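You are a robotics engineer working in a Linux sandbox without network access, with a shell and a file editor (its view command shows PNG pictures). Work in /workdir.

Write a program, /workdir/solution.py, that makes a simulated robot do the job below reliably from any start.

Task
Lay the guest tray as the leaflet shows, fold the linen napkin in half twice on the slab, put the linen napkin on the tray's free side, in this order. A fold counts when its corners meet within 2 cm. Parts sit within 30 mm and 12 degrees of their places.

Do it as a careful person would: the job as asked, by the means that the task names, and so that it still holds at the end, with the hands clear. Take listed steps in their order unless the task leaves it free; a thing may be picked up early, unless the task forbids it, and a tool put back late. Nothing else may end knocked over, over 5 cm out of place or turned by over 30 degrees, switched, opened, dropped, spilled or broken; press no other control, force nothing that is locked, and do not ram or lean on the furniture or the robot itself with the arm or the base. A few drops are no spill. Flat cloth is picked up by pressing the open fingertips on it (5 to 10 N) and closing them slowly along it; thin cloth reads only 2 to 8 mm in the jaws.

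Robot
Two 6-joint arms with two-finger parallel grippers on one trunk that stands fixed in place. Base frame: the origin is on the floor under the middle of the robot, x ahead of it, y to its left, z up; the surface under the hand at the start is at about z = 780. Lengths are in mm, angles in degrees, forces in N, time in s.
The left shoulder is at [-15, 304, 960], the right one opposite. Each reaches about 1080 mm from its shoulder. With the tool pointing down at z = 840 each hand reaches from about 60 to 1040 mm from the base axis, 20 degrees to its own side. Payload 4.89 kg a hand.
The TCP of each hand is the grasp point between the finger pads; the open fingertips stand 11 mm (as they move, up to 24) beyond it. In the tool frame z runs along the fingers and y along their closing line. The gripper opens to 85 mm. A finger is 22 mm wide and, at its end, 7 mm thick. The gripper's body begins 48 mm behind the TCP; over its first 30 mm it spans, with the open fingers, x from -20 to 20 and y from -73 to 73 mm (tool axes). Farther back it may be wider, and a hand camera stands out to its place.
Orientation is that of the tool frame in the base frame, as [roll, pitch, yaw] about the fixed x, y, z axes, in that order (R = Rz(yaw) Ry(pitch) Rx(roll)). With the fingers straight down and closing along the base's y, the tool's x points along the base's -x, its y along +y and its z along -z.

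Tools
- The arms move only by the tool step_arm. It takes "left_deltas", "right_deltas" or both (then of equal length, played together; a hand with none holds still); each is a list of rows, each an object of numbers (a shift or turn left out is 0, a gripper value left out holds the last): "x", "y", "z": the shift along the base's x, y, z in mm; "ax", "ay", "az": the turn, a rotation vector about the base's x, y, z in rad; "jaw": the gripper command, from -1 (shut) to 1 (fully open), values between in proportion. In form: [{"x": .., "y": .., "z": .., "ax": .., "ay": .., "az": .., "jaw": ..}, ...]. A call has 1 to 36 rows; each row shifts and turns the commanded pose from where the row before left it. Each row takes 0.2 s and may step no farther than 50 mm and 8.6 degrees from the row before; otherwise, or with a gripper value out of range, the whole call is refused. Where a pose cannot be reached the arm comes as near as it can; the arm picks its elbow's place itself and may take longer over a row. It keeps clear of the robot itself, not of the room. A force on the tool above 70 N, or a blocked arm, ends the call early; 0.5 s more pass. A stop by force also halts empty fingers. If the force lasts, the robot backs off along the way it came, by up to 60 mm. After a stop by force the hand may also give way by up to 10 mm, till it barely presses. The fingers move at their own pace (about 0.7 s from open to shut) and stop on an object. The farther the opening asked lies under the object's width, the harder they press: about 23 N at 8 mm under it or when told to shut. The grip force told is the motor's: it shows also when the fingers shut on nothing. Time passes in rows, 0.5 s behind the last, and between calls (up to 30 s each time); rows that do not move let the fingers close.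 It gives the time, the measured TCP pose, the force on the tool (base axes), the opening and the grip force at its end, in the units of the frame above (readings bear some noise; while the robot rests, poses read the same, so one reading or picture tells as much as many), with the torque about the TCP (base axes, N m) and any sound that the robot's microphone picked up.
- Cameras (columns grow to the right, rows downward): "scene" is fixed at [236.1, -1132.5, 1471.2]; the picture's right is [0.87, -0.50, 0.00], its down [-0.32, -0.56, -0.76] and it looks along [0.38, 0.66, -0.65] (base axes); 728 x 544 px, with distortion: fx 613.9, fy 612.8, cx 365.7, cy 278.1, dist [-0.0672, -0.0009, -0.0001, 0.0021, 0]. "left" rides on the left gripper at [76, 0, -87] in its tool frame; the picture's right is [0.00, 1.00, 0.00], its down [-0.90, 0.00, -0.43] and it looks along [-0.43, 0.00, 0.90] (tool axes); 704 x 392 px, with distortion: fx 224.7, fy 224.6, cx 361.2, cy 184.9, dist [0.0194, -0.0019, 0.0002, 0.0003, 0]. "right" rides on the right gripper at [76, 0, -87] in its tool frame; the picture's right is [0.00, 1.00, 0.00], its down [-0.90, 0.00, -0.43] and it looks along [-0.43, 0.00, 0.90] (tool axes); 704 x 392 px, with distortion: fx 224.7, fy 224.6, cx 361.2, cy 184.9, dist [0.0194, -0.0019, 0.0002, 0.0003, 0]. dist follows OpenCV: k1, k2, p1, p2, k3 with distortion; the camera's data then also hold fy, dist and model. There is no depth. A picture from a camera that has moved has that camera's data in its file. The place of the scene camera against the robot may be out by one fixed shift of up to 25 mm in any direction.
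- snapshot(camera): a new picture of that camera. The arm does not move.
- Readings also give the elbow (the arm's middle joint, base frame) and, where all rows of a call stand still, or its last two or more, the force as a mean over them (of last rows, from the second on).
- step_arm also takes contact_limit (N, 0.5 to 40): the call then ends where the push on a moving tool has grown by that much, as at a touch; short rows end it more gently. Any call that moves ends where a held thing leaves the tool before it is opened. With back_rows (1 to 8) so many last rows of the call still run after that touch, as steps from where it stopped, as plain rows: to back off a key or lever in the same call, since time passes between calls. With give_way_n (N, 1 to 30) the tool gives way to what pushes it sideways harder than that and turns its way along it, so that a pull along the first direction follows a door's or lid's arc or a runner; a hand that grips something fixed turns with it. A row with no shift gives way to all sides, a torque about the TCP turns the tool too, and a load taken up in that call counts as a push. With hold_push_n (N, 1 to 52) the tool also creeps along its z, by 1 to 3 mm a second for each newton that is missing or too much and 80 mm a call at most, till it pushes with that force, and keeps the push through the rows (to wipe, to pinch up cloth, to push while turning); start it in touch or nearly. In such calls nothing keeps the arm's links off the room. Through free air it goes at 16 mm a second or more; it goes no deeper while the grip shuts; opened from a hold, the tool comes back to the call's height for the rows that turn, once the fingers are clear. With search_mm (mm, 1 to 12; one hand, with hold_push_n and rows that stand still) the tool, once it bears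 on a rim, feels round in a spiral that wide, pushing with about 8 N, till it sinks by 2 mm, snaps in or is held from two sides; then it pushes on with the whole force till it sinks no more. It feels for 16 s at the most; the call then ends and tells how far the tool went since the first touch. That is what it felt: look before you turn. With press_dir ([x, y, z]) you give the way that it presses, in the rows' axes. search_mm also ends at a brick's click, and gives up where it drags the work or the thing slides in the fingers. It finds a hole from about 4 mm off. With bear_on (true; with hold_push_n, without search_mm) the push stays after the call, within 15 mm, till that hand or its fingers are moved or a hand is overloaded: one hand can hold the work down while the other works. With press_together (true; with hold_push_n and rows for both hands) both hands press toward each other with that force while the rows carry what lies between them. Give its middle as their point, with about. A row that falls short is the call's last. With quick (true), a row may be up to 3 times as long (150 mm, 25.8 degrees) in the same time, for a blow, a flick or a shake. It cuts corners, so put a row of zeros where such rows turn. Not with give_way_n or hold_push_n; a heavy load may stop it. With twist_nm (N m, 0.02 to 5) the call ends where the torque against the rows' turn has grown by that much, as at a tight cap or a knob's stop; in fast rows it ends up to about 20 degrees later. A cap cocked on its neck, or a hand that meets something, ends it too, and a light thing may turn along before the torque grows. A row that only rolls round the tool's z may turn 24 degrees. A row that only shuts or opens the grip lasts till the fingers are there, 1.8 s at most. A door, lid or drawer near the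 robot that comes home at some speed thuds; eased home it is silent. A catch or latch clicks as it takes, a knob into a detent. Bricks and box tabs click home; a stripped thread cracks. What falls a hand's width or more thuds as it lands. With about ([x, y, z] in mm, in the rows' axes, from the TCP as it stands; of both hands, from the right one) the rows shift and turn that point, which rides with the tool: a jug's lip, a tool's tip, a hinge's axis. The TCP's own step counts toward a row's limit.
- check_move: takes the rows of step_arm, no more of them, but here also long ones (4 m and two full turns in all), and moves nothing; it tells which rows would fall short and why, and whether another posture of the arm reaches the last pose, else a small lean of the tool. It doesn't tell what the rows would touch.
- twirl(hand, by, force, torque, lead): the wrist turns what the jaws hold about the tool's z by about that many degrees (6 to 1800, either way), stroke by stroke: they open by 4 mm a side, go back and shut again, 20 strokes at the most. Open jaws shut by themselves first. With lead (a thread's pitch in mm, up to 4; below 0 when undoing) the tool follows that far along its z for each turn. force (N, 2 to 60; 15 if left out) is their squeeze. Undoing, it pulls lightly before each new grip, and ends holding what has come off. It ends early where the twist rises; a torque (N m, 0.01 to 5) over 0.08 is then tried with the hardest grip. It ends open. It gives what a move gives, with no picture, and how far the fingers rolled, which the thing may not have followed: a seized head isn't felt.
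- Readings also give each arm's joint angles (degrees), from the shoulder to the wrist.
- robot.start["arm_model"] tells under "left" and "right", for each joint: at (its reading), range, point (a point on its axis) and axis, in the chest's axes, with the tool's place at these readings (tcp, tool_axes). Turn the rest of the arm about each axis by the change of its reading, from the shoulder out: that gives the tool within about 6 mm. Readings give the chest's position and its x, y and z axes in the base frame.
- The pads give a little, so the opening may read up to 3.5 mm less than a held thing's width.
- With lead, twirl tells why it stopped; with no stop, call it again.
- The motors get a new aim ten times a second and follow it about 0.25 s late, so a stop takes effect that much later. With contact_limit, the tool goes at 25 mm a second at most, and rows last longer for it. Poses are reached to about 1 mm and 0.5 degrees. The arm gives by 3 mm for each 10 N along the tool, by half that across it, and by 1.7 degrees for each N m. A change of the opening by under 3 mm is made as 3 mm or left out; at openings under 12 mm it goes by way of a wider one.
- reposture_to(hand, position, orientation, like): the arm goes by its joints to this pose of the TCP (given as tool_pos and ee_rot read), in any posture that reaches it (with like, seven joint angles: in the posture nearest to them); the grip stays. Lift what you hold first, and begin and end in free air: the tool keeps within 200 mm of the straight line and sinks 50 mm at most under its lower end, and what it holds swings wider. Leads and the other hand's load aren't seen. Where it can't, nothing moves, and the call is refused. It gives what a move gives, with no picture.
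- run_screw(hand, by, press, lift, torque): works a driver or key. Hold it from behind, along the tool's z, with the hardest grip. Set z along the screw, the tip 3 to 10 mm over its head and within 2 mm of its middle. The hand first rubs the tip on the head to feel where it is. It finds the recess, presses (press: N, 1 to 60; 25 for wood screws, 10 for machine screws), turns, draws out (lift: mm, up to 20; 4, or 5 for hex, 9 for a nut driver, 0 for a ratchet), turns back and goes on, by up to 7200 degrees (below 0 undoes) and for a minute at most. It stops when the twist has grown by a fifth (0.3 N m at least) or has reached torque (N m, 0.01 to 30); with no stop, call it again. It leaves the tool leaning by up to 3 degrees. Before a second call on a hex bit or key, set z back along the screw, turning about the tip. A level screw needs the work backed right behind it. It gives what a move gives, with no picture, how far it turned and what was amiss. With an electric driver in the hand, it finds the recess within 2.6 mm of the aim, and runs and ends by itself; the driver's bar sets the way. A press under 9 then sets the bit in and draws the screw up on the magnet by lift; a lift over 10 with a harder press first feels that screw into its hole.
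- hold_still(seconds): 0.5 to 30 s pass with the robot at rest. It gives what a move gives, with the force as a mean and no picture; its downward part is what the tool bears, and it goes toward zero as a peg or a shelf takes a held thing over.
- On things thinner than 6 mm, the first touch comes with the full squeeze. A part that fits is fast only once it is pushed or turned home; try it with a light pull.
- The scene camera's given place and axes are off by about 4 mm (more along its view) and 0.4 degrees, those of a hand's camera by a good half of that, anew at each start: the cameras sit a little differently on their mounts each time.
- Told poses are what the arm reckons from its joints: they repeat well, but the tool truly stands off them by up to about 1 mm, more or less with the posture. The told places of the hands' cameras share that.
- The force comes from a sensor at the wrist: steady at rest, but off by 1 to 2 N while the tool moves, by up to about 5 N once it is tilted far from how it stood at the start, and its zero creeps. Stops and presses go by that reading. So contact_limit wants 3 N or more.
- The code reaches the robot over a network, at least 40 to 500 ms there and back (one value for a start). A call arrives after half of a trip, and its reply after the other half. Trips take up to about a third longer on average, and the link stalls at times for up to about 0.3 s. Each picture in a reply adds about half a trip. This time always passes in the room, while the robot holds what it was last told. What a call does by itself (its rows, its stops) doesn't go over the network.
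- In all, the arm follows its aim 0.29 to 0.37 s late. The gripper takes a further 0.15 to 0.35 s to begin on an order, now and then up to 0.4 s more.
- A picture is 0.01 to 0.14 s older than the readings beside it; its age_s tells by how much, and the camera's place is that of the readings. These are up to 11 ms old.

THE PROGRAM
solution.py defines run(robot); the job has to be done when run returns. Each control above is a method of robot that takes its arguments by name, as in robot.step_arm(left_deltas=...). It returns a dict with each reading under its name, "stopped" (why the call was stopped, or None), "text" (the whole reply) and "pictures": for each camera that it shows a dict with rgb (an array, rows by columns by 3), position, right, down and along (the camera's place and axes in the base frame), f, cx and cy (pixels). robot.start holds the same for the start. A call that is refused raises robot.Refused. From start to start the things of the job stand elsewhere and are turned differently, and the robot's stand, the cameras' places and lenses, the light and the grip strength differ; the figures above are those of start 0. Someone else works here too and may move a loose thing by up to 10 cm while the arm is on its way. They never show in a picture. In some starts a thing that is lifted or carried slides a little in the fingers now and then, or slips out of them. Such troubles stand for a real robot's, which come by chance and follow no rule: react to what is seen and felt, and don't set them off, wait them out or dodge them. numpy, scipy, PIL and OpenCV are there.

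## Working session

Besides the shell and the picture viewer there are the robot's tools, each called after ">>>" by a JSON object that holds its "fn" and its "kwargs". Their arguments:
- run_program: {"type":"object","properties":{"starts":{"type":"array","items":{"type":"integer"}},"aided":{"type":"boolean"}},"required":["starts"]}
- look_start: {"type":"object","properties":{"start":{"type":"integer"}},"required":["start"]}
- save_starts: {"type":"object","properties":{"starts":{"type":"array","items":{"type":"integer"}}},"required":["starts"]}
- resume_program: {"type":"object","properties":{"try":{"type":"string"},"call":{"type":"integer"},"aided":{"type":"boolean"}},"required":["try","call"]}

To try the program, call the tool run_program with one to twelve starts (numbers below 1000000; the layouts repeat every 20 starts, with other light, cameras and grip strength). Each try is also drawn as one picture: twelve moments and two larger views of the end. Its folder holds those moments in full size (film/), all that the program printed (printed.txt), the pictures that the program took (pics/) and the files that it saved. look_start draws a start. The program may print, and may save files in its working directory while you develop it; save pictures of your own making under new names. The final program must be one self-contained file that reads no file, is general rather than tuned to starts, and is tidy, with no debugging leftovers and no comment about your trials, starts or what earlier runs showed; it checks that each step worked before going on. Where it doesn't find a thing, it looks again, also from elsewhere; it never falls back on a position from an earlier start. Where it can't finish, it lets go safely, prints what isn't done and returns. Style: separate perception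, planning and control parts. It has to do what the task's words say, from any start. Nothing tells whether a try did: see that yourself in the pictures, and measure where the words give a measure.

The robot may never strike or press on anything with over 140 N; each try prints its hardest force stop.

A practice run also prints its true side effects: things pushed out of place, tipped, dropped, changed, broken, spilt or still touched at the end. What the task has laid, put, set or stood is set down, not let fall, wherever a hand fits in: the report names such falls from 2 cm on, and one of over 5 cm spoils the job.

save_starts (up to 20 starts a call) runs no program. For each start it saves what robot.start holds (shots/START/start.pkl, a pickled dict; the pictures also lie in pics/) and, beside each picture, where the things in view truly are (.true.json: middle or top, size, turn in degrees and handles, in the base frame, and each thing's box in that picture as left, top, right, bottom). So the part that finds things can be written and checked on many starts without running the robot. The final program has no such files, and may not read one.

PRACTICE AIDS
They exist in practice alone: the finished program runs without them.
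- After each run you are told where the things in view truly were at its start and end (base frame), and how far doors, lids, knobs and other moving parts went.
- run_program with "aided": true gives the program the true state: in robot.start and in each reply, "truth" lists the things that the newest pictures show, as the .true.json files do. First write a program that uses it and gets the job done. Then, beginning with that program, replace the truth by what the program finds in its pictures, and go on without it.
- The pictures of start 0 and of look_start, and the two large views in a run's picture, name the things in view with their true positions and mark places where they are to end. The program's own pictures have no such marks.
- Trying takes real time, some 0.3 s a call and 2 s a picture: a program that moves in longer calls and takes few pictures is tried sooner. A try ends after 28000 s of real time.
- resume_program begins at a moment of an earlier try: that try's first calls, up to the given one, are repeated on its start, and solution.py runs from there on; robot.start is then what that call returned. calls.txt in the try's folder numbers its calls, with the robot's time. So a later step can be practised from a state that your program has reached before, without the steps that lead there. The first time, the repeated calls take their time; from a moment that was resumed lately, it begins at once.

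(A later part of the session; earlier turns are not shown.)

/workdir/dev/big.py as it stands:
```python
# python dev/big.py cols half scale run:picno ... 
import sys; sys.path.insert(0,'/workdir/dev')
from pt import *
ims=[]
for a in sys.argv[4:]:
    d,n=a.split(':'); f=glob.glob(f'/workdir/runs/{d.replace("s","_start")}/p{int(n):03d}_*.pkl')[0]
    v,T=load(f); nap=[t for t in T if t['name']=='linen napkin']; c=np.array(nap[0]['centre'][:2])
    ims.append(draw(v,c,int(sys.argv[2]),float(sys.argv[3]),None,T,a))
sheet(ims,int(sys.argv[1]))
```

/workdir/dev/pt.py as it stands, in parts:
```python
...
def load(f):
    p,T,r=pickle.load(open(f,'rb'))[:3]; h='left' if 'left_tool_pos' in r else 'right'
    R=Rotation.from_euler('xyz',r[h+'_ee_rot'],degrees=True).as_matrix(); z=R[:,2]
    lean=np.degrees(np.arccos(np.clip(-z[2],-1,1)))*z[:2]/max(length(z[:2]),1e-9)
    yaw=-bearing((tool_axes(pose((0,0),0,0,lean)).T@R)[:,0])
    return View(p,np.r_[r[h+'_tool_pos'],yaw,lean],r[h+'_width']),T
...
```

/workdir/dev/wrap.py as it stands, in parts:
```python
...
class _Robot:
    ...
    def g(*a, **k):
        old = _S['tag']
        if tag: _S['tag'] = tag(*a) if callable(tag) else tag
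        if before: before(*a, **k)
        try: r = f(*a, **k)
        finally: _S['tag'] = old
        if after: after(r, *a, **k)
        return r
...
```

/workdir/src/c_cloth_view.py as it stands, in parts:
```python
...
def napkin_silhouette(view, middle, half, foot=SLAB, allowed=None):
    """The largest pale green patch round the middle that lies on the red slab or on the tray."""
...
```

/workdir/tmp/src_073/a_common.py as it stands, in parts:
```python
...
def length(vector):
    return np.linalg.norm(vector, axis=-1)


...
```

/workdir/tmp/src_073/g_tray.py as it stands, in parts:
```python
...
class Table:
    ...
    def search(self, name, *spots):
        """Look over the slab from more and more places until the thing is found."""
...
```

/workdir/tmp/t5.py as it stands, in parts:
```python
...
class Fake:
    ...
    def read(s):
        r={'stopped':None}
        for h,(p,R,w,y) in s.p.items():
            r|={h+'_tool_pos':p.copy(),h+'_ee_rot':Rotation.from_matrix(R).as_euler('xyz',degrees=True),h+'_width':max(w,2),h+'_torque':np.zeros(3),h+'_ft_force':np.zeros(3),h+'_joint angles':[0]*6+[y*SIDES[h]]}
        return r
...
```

```bash
cd /workdir && cat > tmp/t23.py <<'E'
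import pickle,glob,numpy as np,sys,re
np.set_printoptions(precision=0,suppress=True,linewidth=200)
tw=lambda a:np.array([np.cos(np.radians(a)),np.sin(np.radians(a))])
for d in sorted(glob.glob('runs/07[247]_start*')):
    try: ev=pickle.load(open(d+'/events.pkl','rb'))
    except Exception: continue
    log=open(d+'/log.txt').read().split('\n')
    idx=[i for i,e in enumerate(ev) if e[1]=='DRAPE']
    for a,b in zip(idx,idx[1:]+[len(ev)]):
        D=ev[a][4]
        if ev[a][3]!='spread' or len(D['grips'])<2: continue
        t=ev[a][0]; k=[i for i,l in enumerate(log) if l.startswith(f'[{t:.0f}] DRAPE')][0]
        before=[l for l in log[:k] if ' seen ' in l][-1]; after=[l for l in log[k:] if ' seen ' in l]
        if not after: continue
        f=lambda l:(lambda m:(float(m.group(1)),[round(float(v)) for v in m.group(2).split()],round(max(map(float,m.group(3).split())))))(re.search(r'area (\S+) \S+ rect \[.*?\] \S+ \[(.*?)\] gaps \[(.*?)\]',l))
        B,A=f(before),f(after[0])
        if B[0]<0.66: continue
        seq=[e for e in ev[a+1:b] if isinstance(e[2],dict) and len(e[2])==2 and e[3]]
        top=[e for e in seq if min(v[0][2] for v in e[2].values())>1050 and max(v[2] for v in e[2].values())<10]
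        if not top: continue
        e=top[-1]; m=np.mean([v[0] for v in e[2].values()],0); C=np.array(e[3],float); o=np.argsort(C[:,2])[:2]; h=tw(D['heading'])
        mid=np.mean([g[:2] for g in D['grips'].values()],0); C0=np.array(seq[0][3],float); over=(C0[:,:2].mean(0)-mid)@tw(D['tail'])<0
        print(d[5:8],d.split('start')[1],round(t),'OVER' if over else 'same',B,'->',A,'fwd',(C[o,:2]-m[:2])@h,'drop',m[2]-C[o,2],'span',round(np.linalg.norm(np.subtract(*[v[0] for v in e[2].values()]))))
E
python tmp/t23.py | sort -k4,4
```

```text
072 88 243 OVER (0.9, [265, 259], 37) -> (0.77, [273, 215], 10) fwd [ 5. 33.] drop [268. 232.] span 212
074 101 268 OVER (0.94, [268, 268], 26) -> (0.74, [266, 215], 28) fwd [ 11. -16.] drop [246. 206.] span 207
077 110 369 OVER (0.93, [271, 261], 15) -> (0.78, [269, 220], 8) fwd [24. 65.] drop [268. 245.] span 196
077 111 589 OVER (0.98, [273, 272], 16) -> (0.67, [268, 187], 9) fwd [37. -2.] drop [238. 220.] span 194
077 113 376 OVER (0.99, [274, 274], 17) -> (0.84, [275, 234], 18) fwd [27.  2.] drop [260. 249.] span 215
077 114 603 OVER (0.91, [271, 253], 5) -> (0.69, [263, 202], 16) fwd [ 1. 23.] drop [237. 223.] span 203
077 118 462 OVER (0.93, [269, 267], 26) -> (0.76, [272, 216], 24) fwd [ 5. 41.] drop [231. 227.] span 203
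072 84 187 same (0.84, [255, 249], 38) -> (0.95, [269, 268], 6) fwd [ -4. -36.] drop [268. 263.] span 207
072 86 186 same (0.72, [239, 223], 25) -> (0.47, [220, 125], 30) fwd [ 14. -43.] drop [296. 230.] span 246
072 86 306 same (0.75, [246, 227], 34) -> (0.48, [217, 130], 31) fwd [  9. -25.] drop [293. 230.] span 224
072 87 189 same (0.71, [217, 206], 46) -> (0.96, [272, 269], 11) fwd [ -1. -22.] drop [258. 246.] span 177
072 88 148 same (0.66, [266, 174], 39) -> (0.88, [265, 254], 38) fwd [-44.  -5.] drop [253. 247.] span 143
072 88 293 same (0.77, [273, 215], 10) -> (0.96, [273, 267], 9) fwd [-36. -59.] drop [236. 235.] span 206
072 91 200 same (0.77, [247, 238], 28) -> (0.88, [268, 251], 18) fwd [-0. -1.] drop [232. 221.] span 206
072 95 139 same (0.67, [211, 196], 54) -> (0.83, [258, 246], 39) fwd [-65. -24.] drop [264. 252.] span 128
072 95 189 same (0.83, [258, 246], 39) -> (0.96, [272, 269], 8) fwd [-22.  13.] drop [251. 243.] span 212
074 101 328 same (0.74, [266, 215], 28) -> (0.91, [267, 259], 11) fwd [-22. -52.] drop [264. 249.] span 172
074 105 196 same (0.78, [247, 244], 27) -> (0.93, [270, 262], 13) fwd [-53.  10.] drop [233. 229.] span 207
074 96 150 same (0.7, [192, 191], 30) -> (0.88, [266, 255], 10) fwd [-17. -17.] drop [266. 229.] span 214
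074 97 155 same (1.09, [235, 202], 62) -> (0.75, [253, 226], 43) fwd [-6. -0.] drop [265. 249.] span 124
074 97 209 same (0.75, [253, 226], 43) -> (0.94, [268, 265], 6) fwd [11.  8.] drop [246. 244.] span 210
077 108 343 same (0.71, [241, 221], 40) -> (0.92, [269, 263], 17) fwd [ 8. -0.] drop [257. 235.] span 218
077 108 764 same (0.8, [248, 236], 60) -> (0.66, [250, 198], 32) fwd [-70. -23.] drop [260. 242.] span 114
077 109 466 same (1.05, [278, 212], 10) -> (0.93, [269, 265], 13) fwd [ 2. -1.] drop [250. 248.] span 203
077 110 417 same (0.78, [269, 220], 8) -> (0.79, [264, 225], 10) fwd [-38. -31.] drop [229. 212.] span 181
077 110 467 same (0.79, [264, 225], 10) -> (0.79, [264, 229], 8) fwd [ 12. -19.] drop [256. 244.] span 203
077 110 516 same (0.79, [264, 229], 8) -> (0.96, [272, 266], 7) fwd [-41. -55.] drop [244. 232.] span 207
077 110 829 same (0.69, [208, 184], 30) -> (0.92, [269, 262], 12) fwd [ -3. -49.] drop [269. 241.] span 209
077 111 309 same (0.66, [226, 197], 54) -> (0.74, [254, 221], 8) fwd [ -11. -100.] drop [244. 178.] span 156
077 111 356 same (0.74, [254, 221], 8) -> (0.95, [271, 268], 17) fwd [-28. -30.] drop [227. 226.] span 211
077 111 795 same (0.71, [253, 214], 41) -> (0.95, [271, 270], 22) fwd [-14. -33.] drop [252. 226.] span 198
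077 113 422 same (0.84, [275, 234], 18) -> (0.96, [275, 268], 22) fwd [-27. -34.] drop [268. 248.] span 200
077 114 295 same (0.66, [188, 178], 33) -> (0.41, [206, 110], 14) fwd [21. -2.] drop [295. 229.] span 214
077 114 804 same (0.73, [234, 226], 43) -> (0.9, [269, 251], 8) fwd [ -6. -42.] drop [247. 235.] span 218
077 114 878 same (0.9, [271, 250], 7) -> (0.85, [268, 242], 15) fwd [-16. -74.] drop [248. 222.] span 177
077 115 314 same (0.75, [233, 229], 47) -> (0.94, [270, 264], 7) fwd [  1. -39.] drop [263. 254.] span 206
077 117 345 same (0.79, [241, 237], 50) -> (0.96, [272, 266], 10) fwd [-21.   1.] drop [255. 225.] span 193
077 118 332 same (0.75, [242, 239], 39) -> (0.86, [262, 254], 24) fwd [-16. -20.] drop [245. 228.] span 170
077 118 513 same (0.76, [272, 216], 24) -> (0.44, [206, 137], 25) fwd [-64. -85.] drop [301. 209.] span 173
```

```bash
cd /workdir && python dev/big.py 4 200 1.1 077s110:44 077s110:45 077s110:47 077s110:48 077s111:49 077s111:50 077s113:46 077s113:47 077s114:45 077s114:47 077s118:41 077s118:42 2>&1 | tail -3
```

```text
(no output)
```

View /workdir/tmp/a.png

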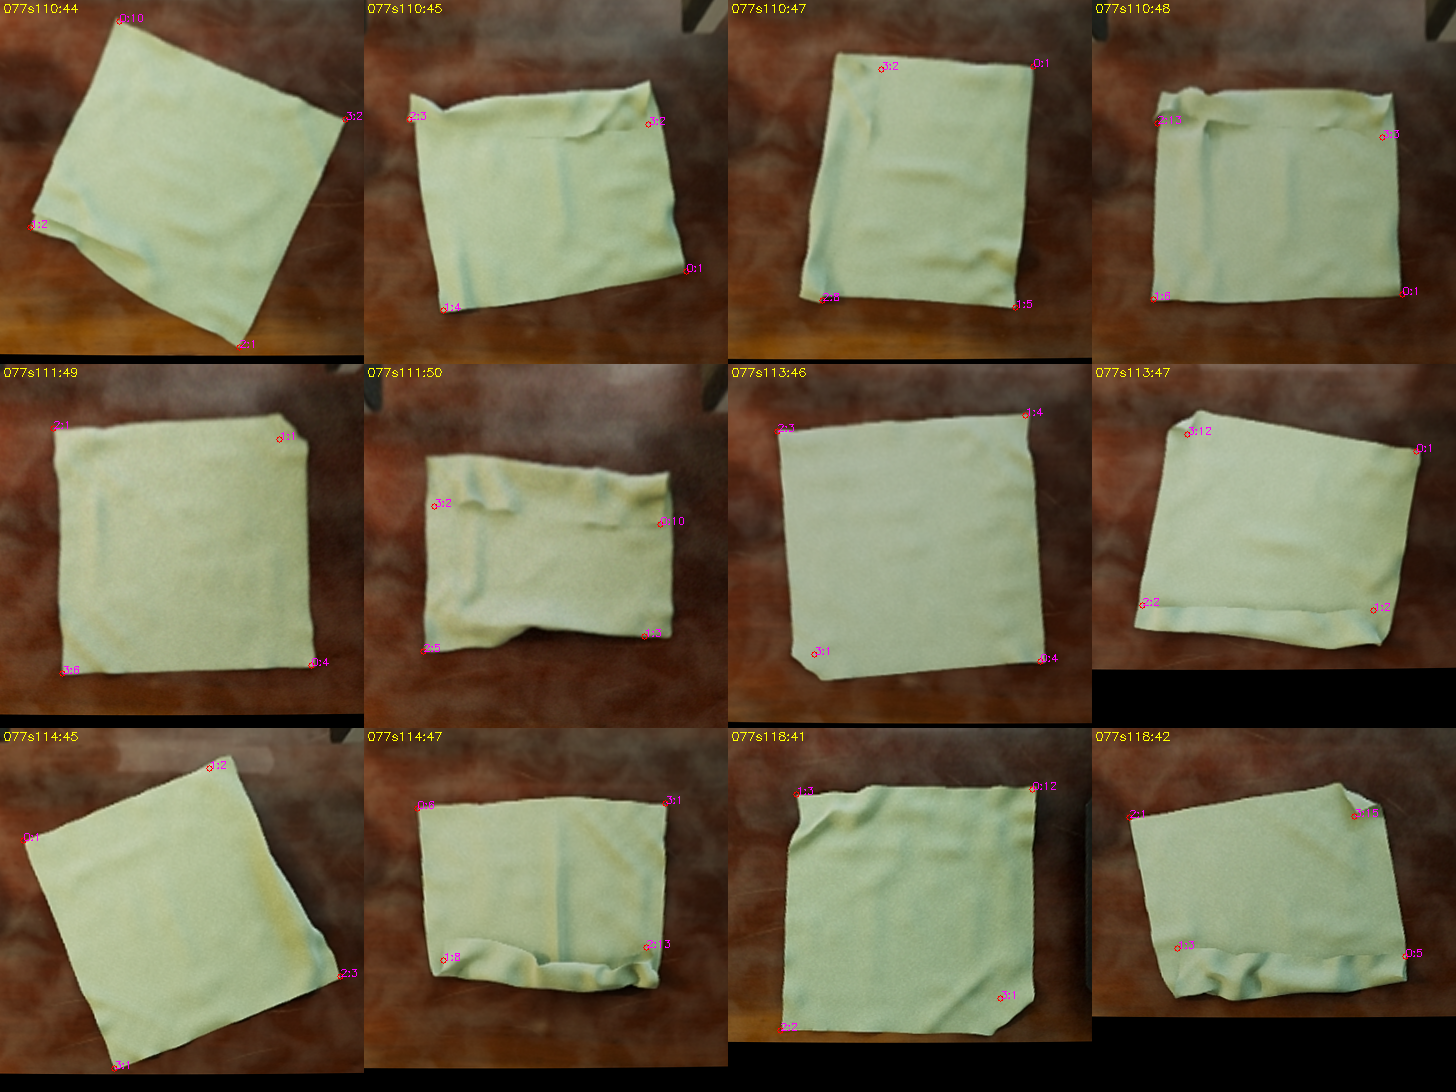

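```bash
cd /workdir && sed -e 's/if B\[0\]<0.66: continue/if not d.startswith("runs\/077") or B[0]>=0.66: continue/' -e "s/,'span'/,'w',[v[2] for v in e[2].values()],'span'/" tmp/t23.py > tmp/t24.py && python tmp/t24.py; for s in 112 113 119 110 108; do echo $s $(sed -n '/DONE \(fold_again\|serve\) False/,$p' runs/077_start$s/log.txt | grep -oE "seen [0-9]+" | cut -d' ' -f2 | tr '\n' ' '); done
```

```text
077 108 291 same (0.54, [259, 141], 36) -> (0.71, [241, 221], 40) fwd [ -5. -40.] drop [251. 228.] w [2.0, 2.0] span 107
077 108 850 same (0.63, [237, 200], 40) -> (0.89, [268, 256], 15) fwd [ 1. 11.] drop [253. 198.] w [1.6, 2.0] span 189
077 109 319 same (0.59, [192, 173], 35) -> (0.49, [194, 125], 25) fwd [52. 72.] drop [301. 236.] w [0.0, 2.0] span 217
077 109 372 same (0.49, [194, 125], 25) -> (0.91, [274, 254], 31) fwd [-5. 19.] drop [251. 187.] w [1.6, 1.6] span 223
077 110 264 same (0.49, [192, 133], 27) -> (0.94, [272, 263], 24) fwd [-26.  -4.] drop [264. 240.] w [2.7, 2.1] span 229
077 110 720 OVER (0.3, [167, 135], 4) -> (0.48, [169, 142], 34) fwd [-10.  50.] drop [208. 108.] w [2.1, 1.5] span 245
077 110 774 same (0.48, [169, 142], 34) -> (0.69, [208, 184], 30) fwd [-35.   7.] drop [201. 131.] w [1.5, 2.4] span 251
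077 111 735 same (0.41, [212, 126], 44) -> (0.71, [253, 214], 41) fwd [-33. -45.] drop [206. 156.] w [2.1, 2.8] span 154
077 112 311 same (0.53, [192, 147], 28) -> (0.93, [272, 258], 12) fwd [-16.  -6.] drop [241. 230.] w [1.6, 2.0] span 189
077 112 603 same (0.37, [238, 114], 26) -> (0.43, [252, 133], 15) fwd [-45. -70.] drop [84. 61.] w [2.7, 2.7] span 189
077 112 656 OVER (0.43, [252, 133], 15) -> (0.5, [190, 149], 18) fwd [36.  4.] drop [207.  40.] w [2.7, 2.0] span 186
077 112 711 same (0.5, [190, 149], 18) -> (0.36, [196, 111], 16) fwd [ 47. -45.] drop [300. 221.] w [2.0, 0.0] span 153
077 112 811 same (0.37, [179, 109], 24) -> (0.44, [167, 126], 26) fwd [-34.  -3.] drop [181. 126.] w [3.5, 2.3] span 219
077 112 871 same (0.44, [167, 126], 26) -> (0.57, [195, 195], 32) fwd [-13.  27.] drop [211. 127.] w [2.3, 2.3] span 209
077 113 269 same (0.52, [187, 146], 26) -> (0.97, [274, 270], 22) fwd [11. -5.] drop [268. 248.] w [1.7, 2.4] span 216
077 113 754 OVER (0.3, [168, 130], 40) -> (0.48, [277, 134], 12) fwd [ 44. -35.] drop [270. 254.] w [0.7, 1.7] span 339
077 113 810 same (0.48, [277, 134], 12) -> (0.48, [266, 139], 21) fwd [-20.  21.] drop [170. 144.] w [2.0, 2.4] span 219
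077 113 859 OVER (0.48, [266, 139], 21) -> (0.42, [262, 122], 13) fwd [69.  5.] drop [227.  60.] w [1.7, 2.0] span 211
077 113 905 same (0.42, [262, 122], 13) -> (0.44, [261, 130], 20) fwd [ 13. -24.] drop [146. 109.] w [2.0, 2.4] span 204
077 114 396 same (0.39, [252, 120], 32) -> (0.59, [252, 178], 27) fwd [-1.  2.] drop [164. 142.] w [2.0, 2.0] span 202
077 114 457 same (0.59, [252, 178], 27) -> (0.64, [256, 190], 13) fwd [ -4. -16.] drop [245. 232.] w [2.0, 2.0] span 133
077 114 509 same (0.64, [256, 190], 13) -> (0.9, [267, 256], 11) fwd [-50. -27.] drop [236. 236.] w [2.0, 2.0] span 190
077 114 755 same (0.56, [262, 151], 42) -> (0.73, [234, 226], 43) fwd [-14. -78.] drop [243. 224.] w [2.0, 2.0] span 102
077 115 266 same (0.61, [204, 183], 29) -> (0.75, [233, 229], 47) fwd [-24.  -3.] drop [270. 269.] w [2.9, 1.7] span 122
077 116 275 same (0.52, [185, 138], 29) -> (0.96, [271, 268], 11) fwd [3. 2.] drop [257. 252.] w [2.1, 2.3] span 210
077 117 296 same (0.53, [243, 136], 38) -> (0.79, [241, 237], 50) fwd [-40. -32.] drop [272. 249.] w [2.1, 2.1] span 102
077 118 281 same (0.57, [245, 157], 55) -> (0.75, [242, 239], 39) fwd [  8. -32.] drop [263. 242.] w [2.1, 2.1] span 123
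077 118 756 same (0.54, [271, 147], 38) -> (0.63, [247, 191], 36) fwd [-10.   4.] drop [230. 208.] w [1.8, 2.1] span 101
077 118 806 same (0.63, [247, 191], 36) -> (0.95, [272, 268], 29) fwd [-75. -29.] drop [232. 211.] w [2.1, 1.8] span 188
077 119 300 same (0.55, [173, 160], 33) -> (0.94, [271, 265], 8) fwd [-33.  -7.] drop [234. 228.] w [2.2, 1.4] span 221
077 119 551 same (0.48, [267, 137], 8) -> (0.47, [270, 135], 11) fwd [-27. -46.] drop [103.  97.] w [2.9, 3.6] span 209
077 119 598 OVER (0.47, [270, 135], 11) -> (0.95, [269, 269], 14) fwd [  4. -64.] drop [246. 243.] w [2.2, 2.2] span 211
112 52 53 55 56 57 58 60
113 74 75 76 77 79
119 53 54 55 56 59 60 61 65 67 68 70 72
110 62 63 65 66 69 70 71
108 63 64 66 67 68 69
```

```bash
cd /workdir && python dev/big.py 6 190 0.8 077s112:51 077s112:52 077s112:53 077s112:55 077s112:56 077s112:57 077s113:74 077s113:75 077s113:76 077s113:77 077s113:79 077s112:58 077s119:52 077s119:53 077s119:54 077s119:55 077s110:62 077s110:63 2>&1 | tail -3; for s in 112 113 119; do sed -n '/DONE \(fold_again\|serve\) False/,$p' runs/077_start$s/log.txt | grep -E "DRAPE spread" | cut -c1-150; echo; done
```

```text
[556] DRAPE spread {'left': [510.0, 206.0, 126.0]} tail 216 end [483.6 109.1] head -125 hang 345 room [20.  12.5]
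[603] DRAPE spread {'left': [575.0, 290.0, -14.0], 'right': [519.0, 89.0, 13.0]} tail 168 end [698.8 214.1] head 0 hang 238 room [20.  19.1]
[656] DRAPE spread {'right': [640.0, 118.0, -42.0], 'left': [652.0, 313.0, -132.0]} tail 358 end [490.8 214.1] head 180 hang 238 room [20. 17.]
[711] DRAPE spread {'left': [600.0, 194.0, -80.0], 'right': [463.0, 112.0, -44.0]} tail 120 end [698.8 214.1] head 0 hang 238 room [ 7.6 -0.8]
[762] DRAPE spread {'left': [493.0, 278.0, -64.0]} tail 26 end [483.6 109.1] head -125 hang 345 room [20. 18.]
[811] DRAPE spread {'left': [701.0, 209.0, 88.0], 'right': [509.0, 95.0, 9.0]} tail 123 end [698.8 214.1] head 0 hang 238 room [20.  16.5]
[871] DRAPE spread {'left': [577.0, 244.0, 85.0], 'right': [697.0, 79.0, 6.0]} tail 38 end [490.8 214.1] head 180 hang 238 room [17.2 14.5]

[710] DRAPE spread {'left': [429.0, -197.0, 43.0]} tail 133 end [445.  101.3] head -125 hang 345 room [19.3 16. ]
[754] DRAPE spread {'left': [450.0, 233.0, -13.0], 'right': [519.0, 94.0, 51.0]} tail 205 end [660.2 206.3] head 0 hang 238 room [20.  18.1]
[810] DRAPE spread {'right': [458.0, 81.0, 52.0], 'left': [691.0, 98.0, -50.0]} tail 274 end [452.2 206.3] head 180 hang 238 room [19.2 14.6]
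[859] DRAPE spread {'left': [551.0, 301.0, -51.0], 'right': [503.0, 84.0, 34.0]} tail 168 end [660.2 206.3] head 0 hang 238 room [20.  18.2]
[905] DRAPE spread {'left': [562.0, 291.0, -121.0], 'right': [607.0, 85.0, -45.0]} tail 12 end [452.2 206.3] head 180 hang 238 room [20.  16.8]

[504] DRAPE spread {'right': [483.0, 168.0, 32.0]} tail -58 end [492.9 273. ] head 125 hang 345 room [20.  19.4]
[551] DRAPE spread {'right': [628.0, 101.0, 59.0], 'left': [555.0, 318.0, -19.0]} tail 199 end [708.1 188. ] head 0 hang 238 room [20.  18.1]
[598] DRAPE spread {'right': [633.0, 78.0, -50.0], 'left': [641.0, 301.0, 46.0]} tail 358 end [500.1 188. ] head 180 hang 238 room [12.8 11.1]
```

View /workdir/tmp/a.png

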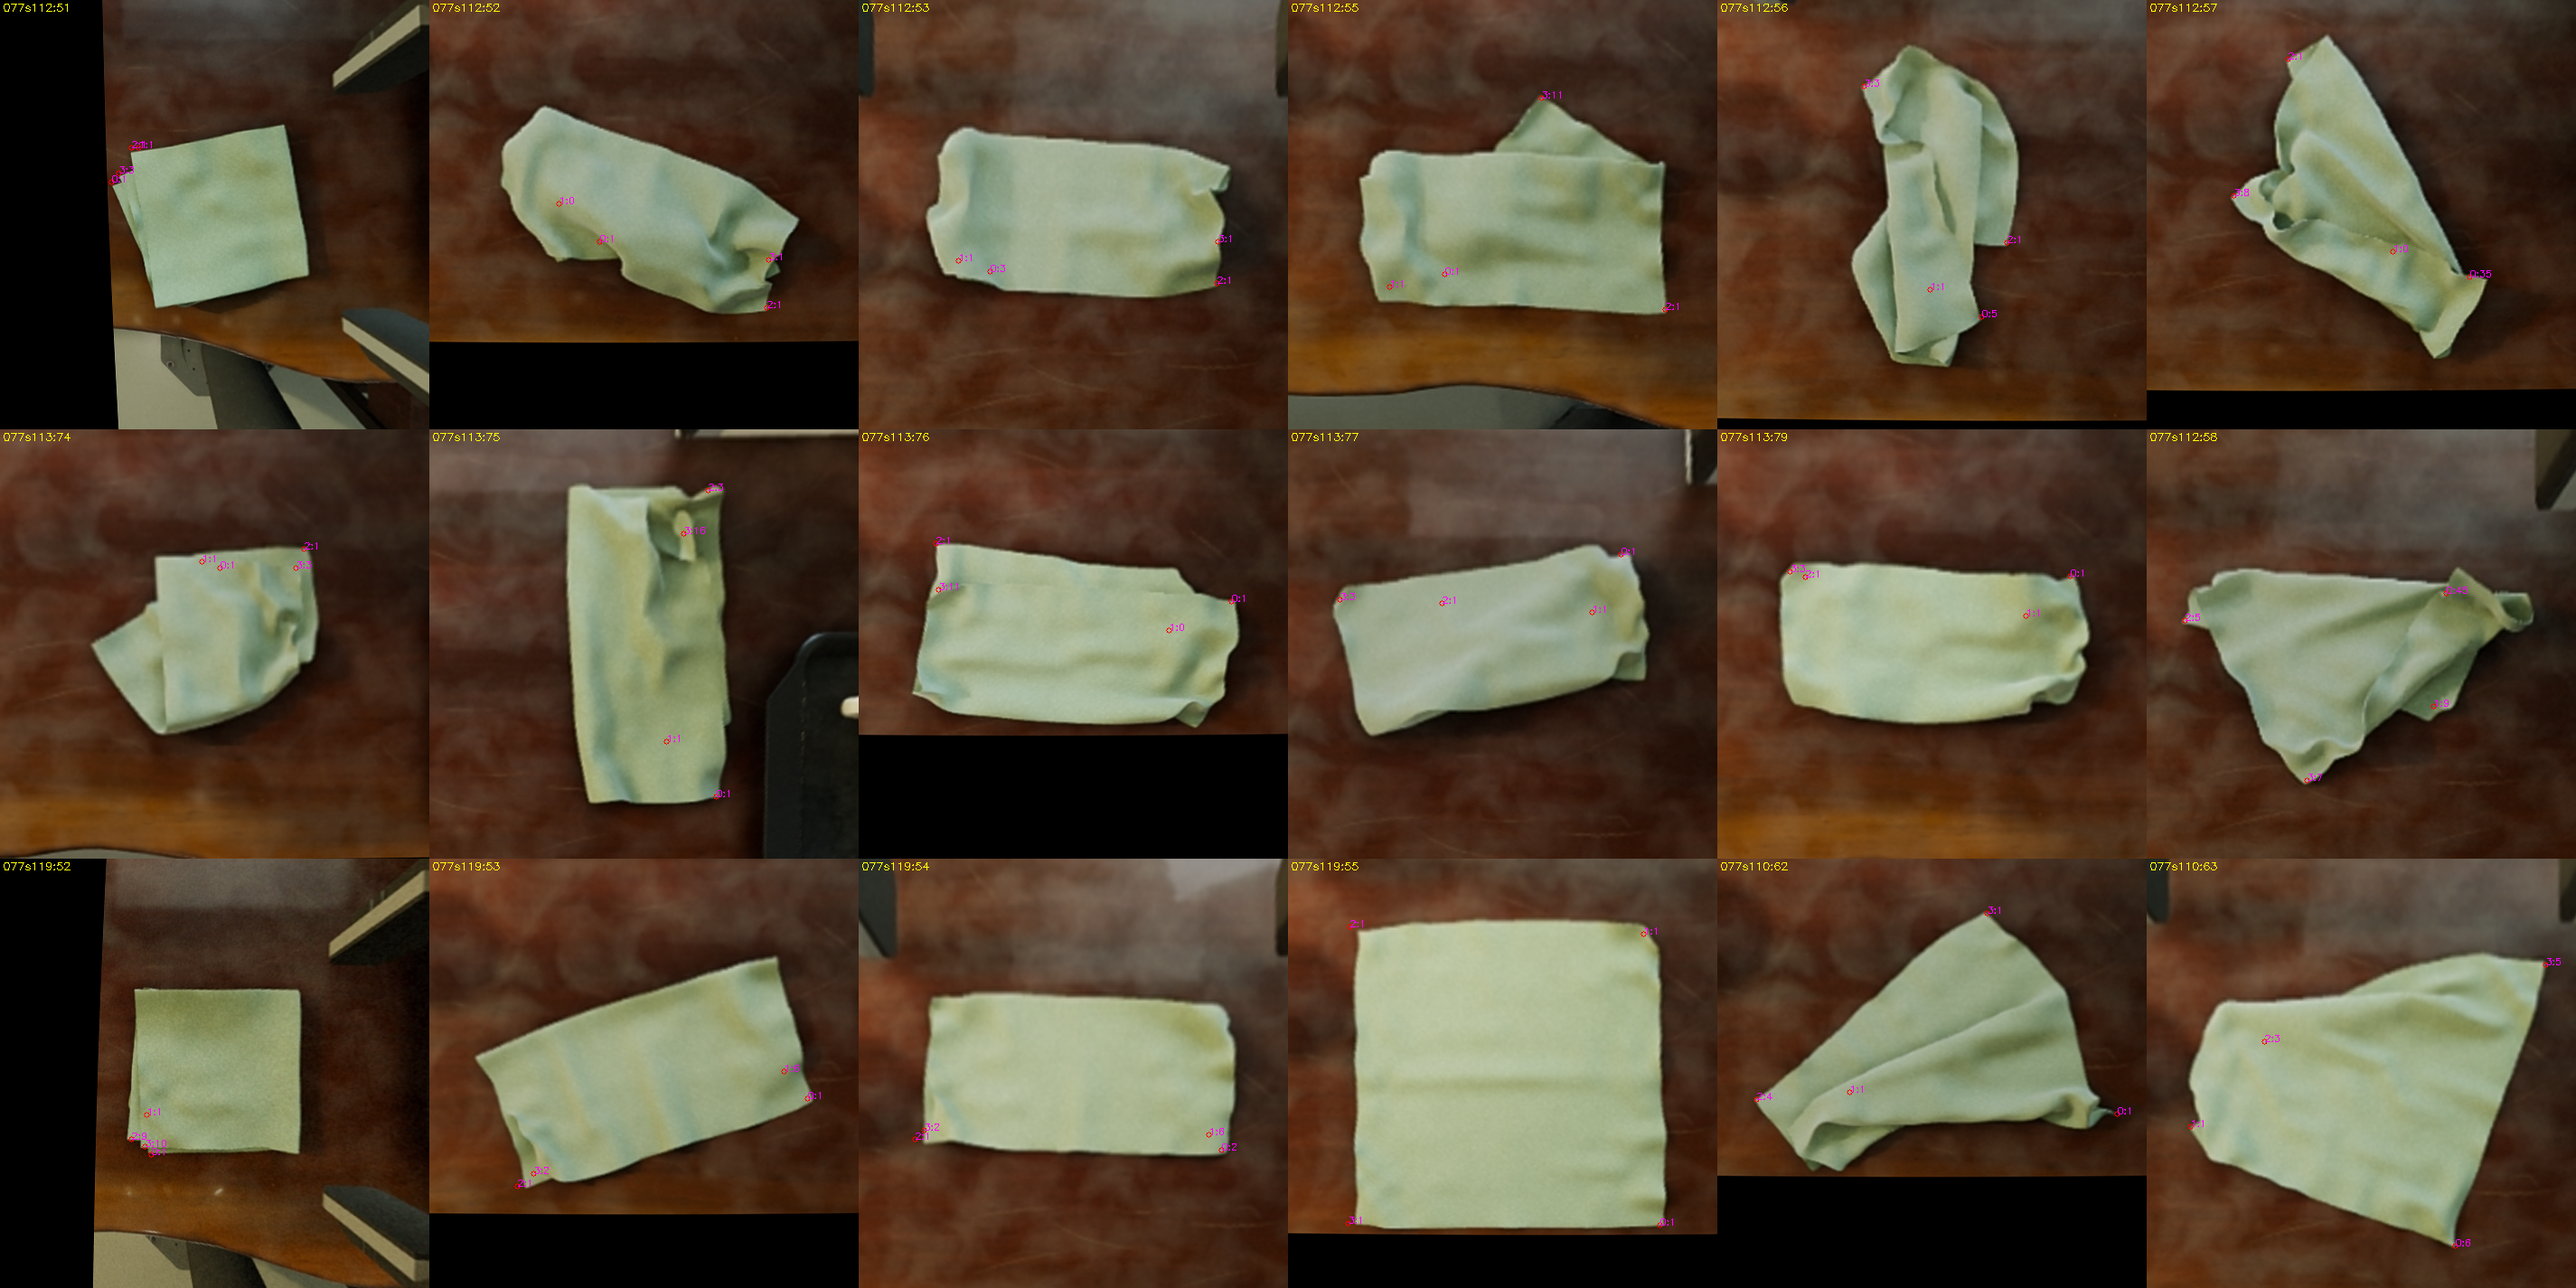

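```bash
cd /workdir && cat dev/pt.py | head -30; cat > tmp/t25.py <<'E'
import sys; sys.path.insert(0,'/workdir/dev')
from pt import *
out=[]
for f in sorted(glob.glob('runs/07[247]_start*/p*_iron.pkl')+glob.glob('runs/07[247]_start*/p*_spread.pkl')+glob.glob('runs/07[247]_start*/p*_fold_once.pkl')):
    v,T=load(f); n=[t for t in T or [] if t['name']=='linen napkin']
    if not n: continue
    C=np.array(n[0]['own_corners'],float)
    if length(C-np.roll(C,1,0)).min()<225: continue
    s=napkin_silhouette(v,C[:,:2].mean(0),300)
    if not s or not s.whole or s.area<0.88*275**2: continue
    out.append((f,s.border,s.area,s.centre,C,v.position))
pickle.dump(out,open('tmp/open.pkl','wb')); print(len(out))
E
time python tmp/t25.py
```

```text
import pickle,glob,time,sys
exec(open('/workdir/src/a_common.py').read()+open('/workdir/src/b_perception.py').read()+open('/workdir/src/c_cloth_view.py').read())
np.set_printoptions(precision=1,suppress=True,linewidth=220)
NAME={'tray':'guest tray','cup':'teacup','creamer':'creamer','saucer':'tea saucer','tea cake':'wrapped tea cake','rice cake':'wrapped rice cake','leaflet':'leaflet'}
def load(f):
    p,T,r=pickle.load(open(f,'rb'))[:3]; h='left' if 'left_tool_pos' in r else 'right'
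    R=Rotation.from_euler('xyz',r[h+'_ee_rot'],degrees=True).as_matrix(); z=R[:,2]
    lean=np.degrees(np.arccos(np.clip(-z[2],-1,1)))*z[:2]/max(length(z[:2]),1e-9)
    yaw=-bearing((tool_axes(pose((0,0),0,0,lean)).T@R)[:,0])
    return View(p,np.r_[r[h+'_tool_pos'],yaw,lean],r[h+'_width']),T
def truth(T,kind):
    out=[]
    for t in T:
        if t['name']!=NAME[kind]: continue
        c=np.array(t['centre'][:2]); y=t['yaw']
        if kind=='cup': c=c-13.5*towards(y)
        if kind=='creamer': y-=90
        if kind=='leaflet': c=c-96*towards(y+90)
        out.append(Thing(kind,c,y,t['foot_top_z'][0]))
    return out
def err(f,ts):
    if not ts: return f'{f.xy} ? s{f.score:.2f}'
    t=min(ts,key=lambda t:length(t.xy-f.xy)); a=wrap(f.turn-t.turn,360 if f.kind in('cup','creamer') else 180)
    return f'({f.xy[0]-t.xy[0]:.0f},{f.xy[1]-t.xy[1]:.0f}|{a:.0f})s{f.score:.2f}'
def draw(v,c,H,sc,sil=None,T=None,text='',marks=()):
    g=np.arange(-H,H,sc); X=at_height(c+np.stack(np.meshgrid(-g,-g,indexing='ij'),-1),782.)
    im=np.ascontiguousarray(cv2.remap(v.picture['rgb'],v.pixels(X),None,cv2.INTER_CUBIC)[:,:,::-1])
    px=lambda p:(int((c[1]+H-p[1])/sc),int((c[0]+H-p[0])/sc))
    if sil is not None:
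        for p in sil.border[::3]: cv2.circle(im,px(p),0,(255,80,0))
184
real	0m5.465s
user	0m4.626s
sys	0m1.029s
```

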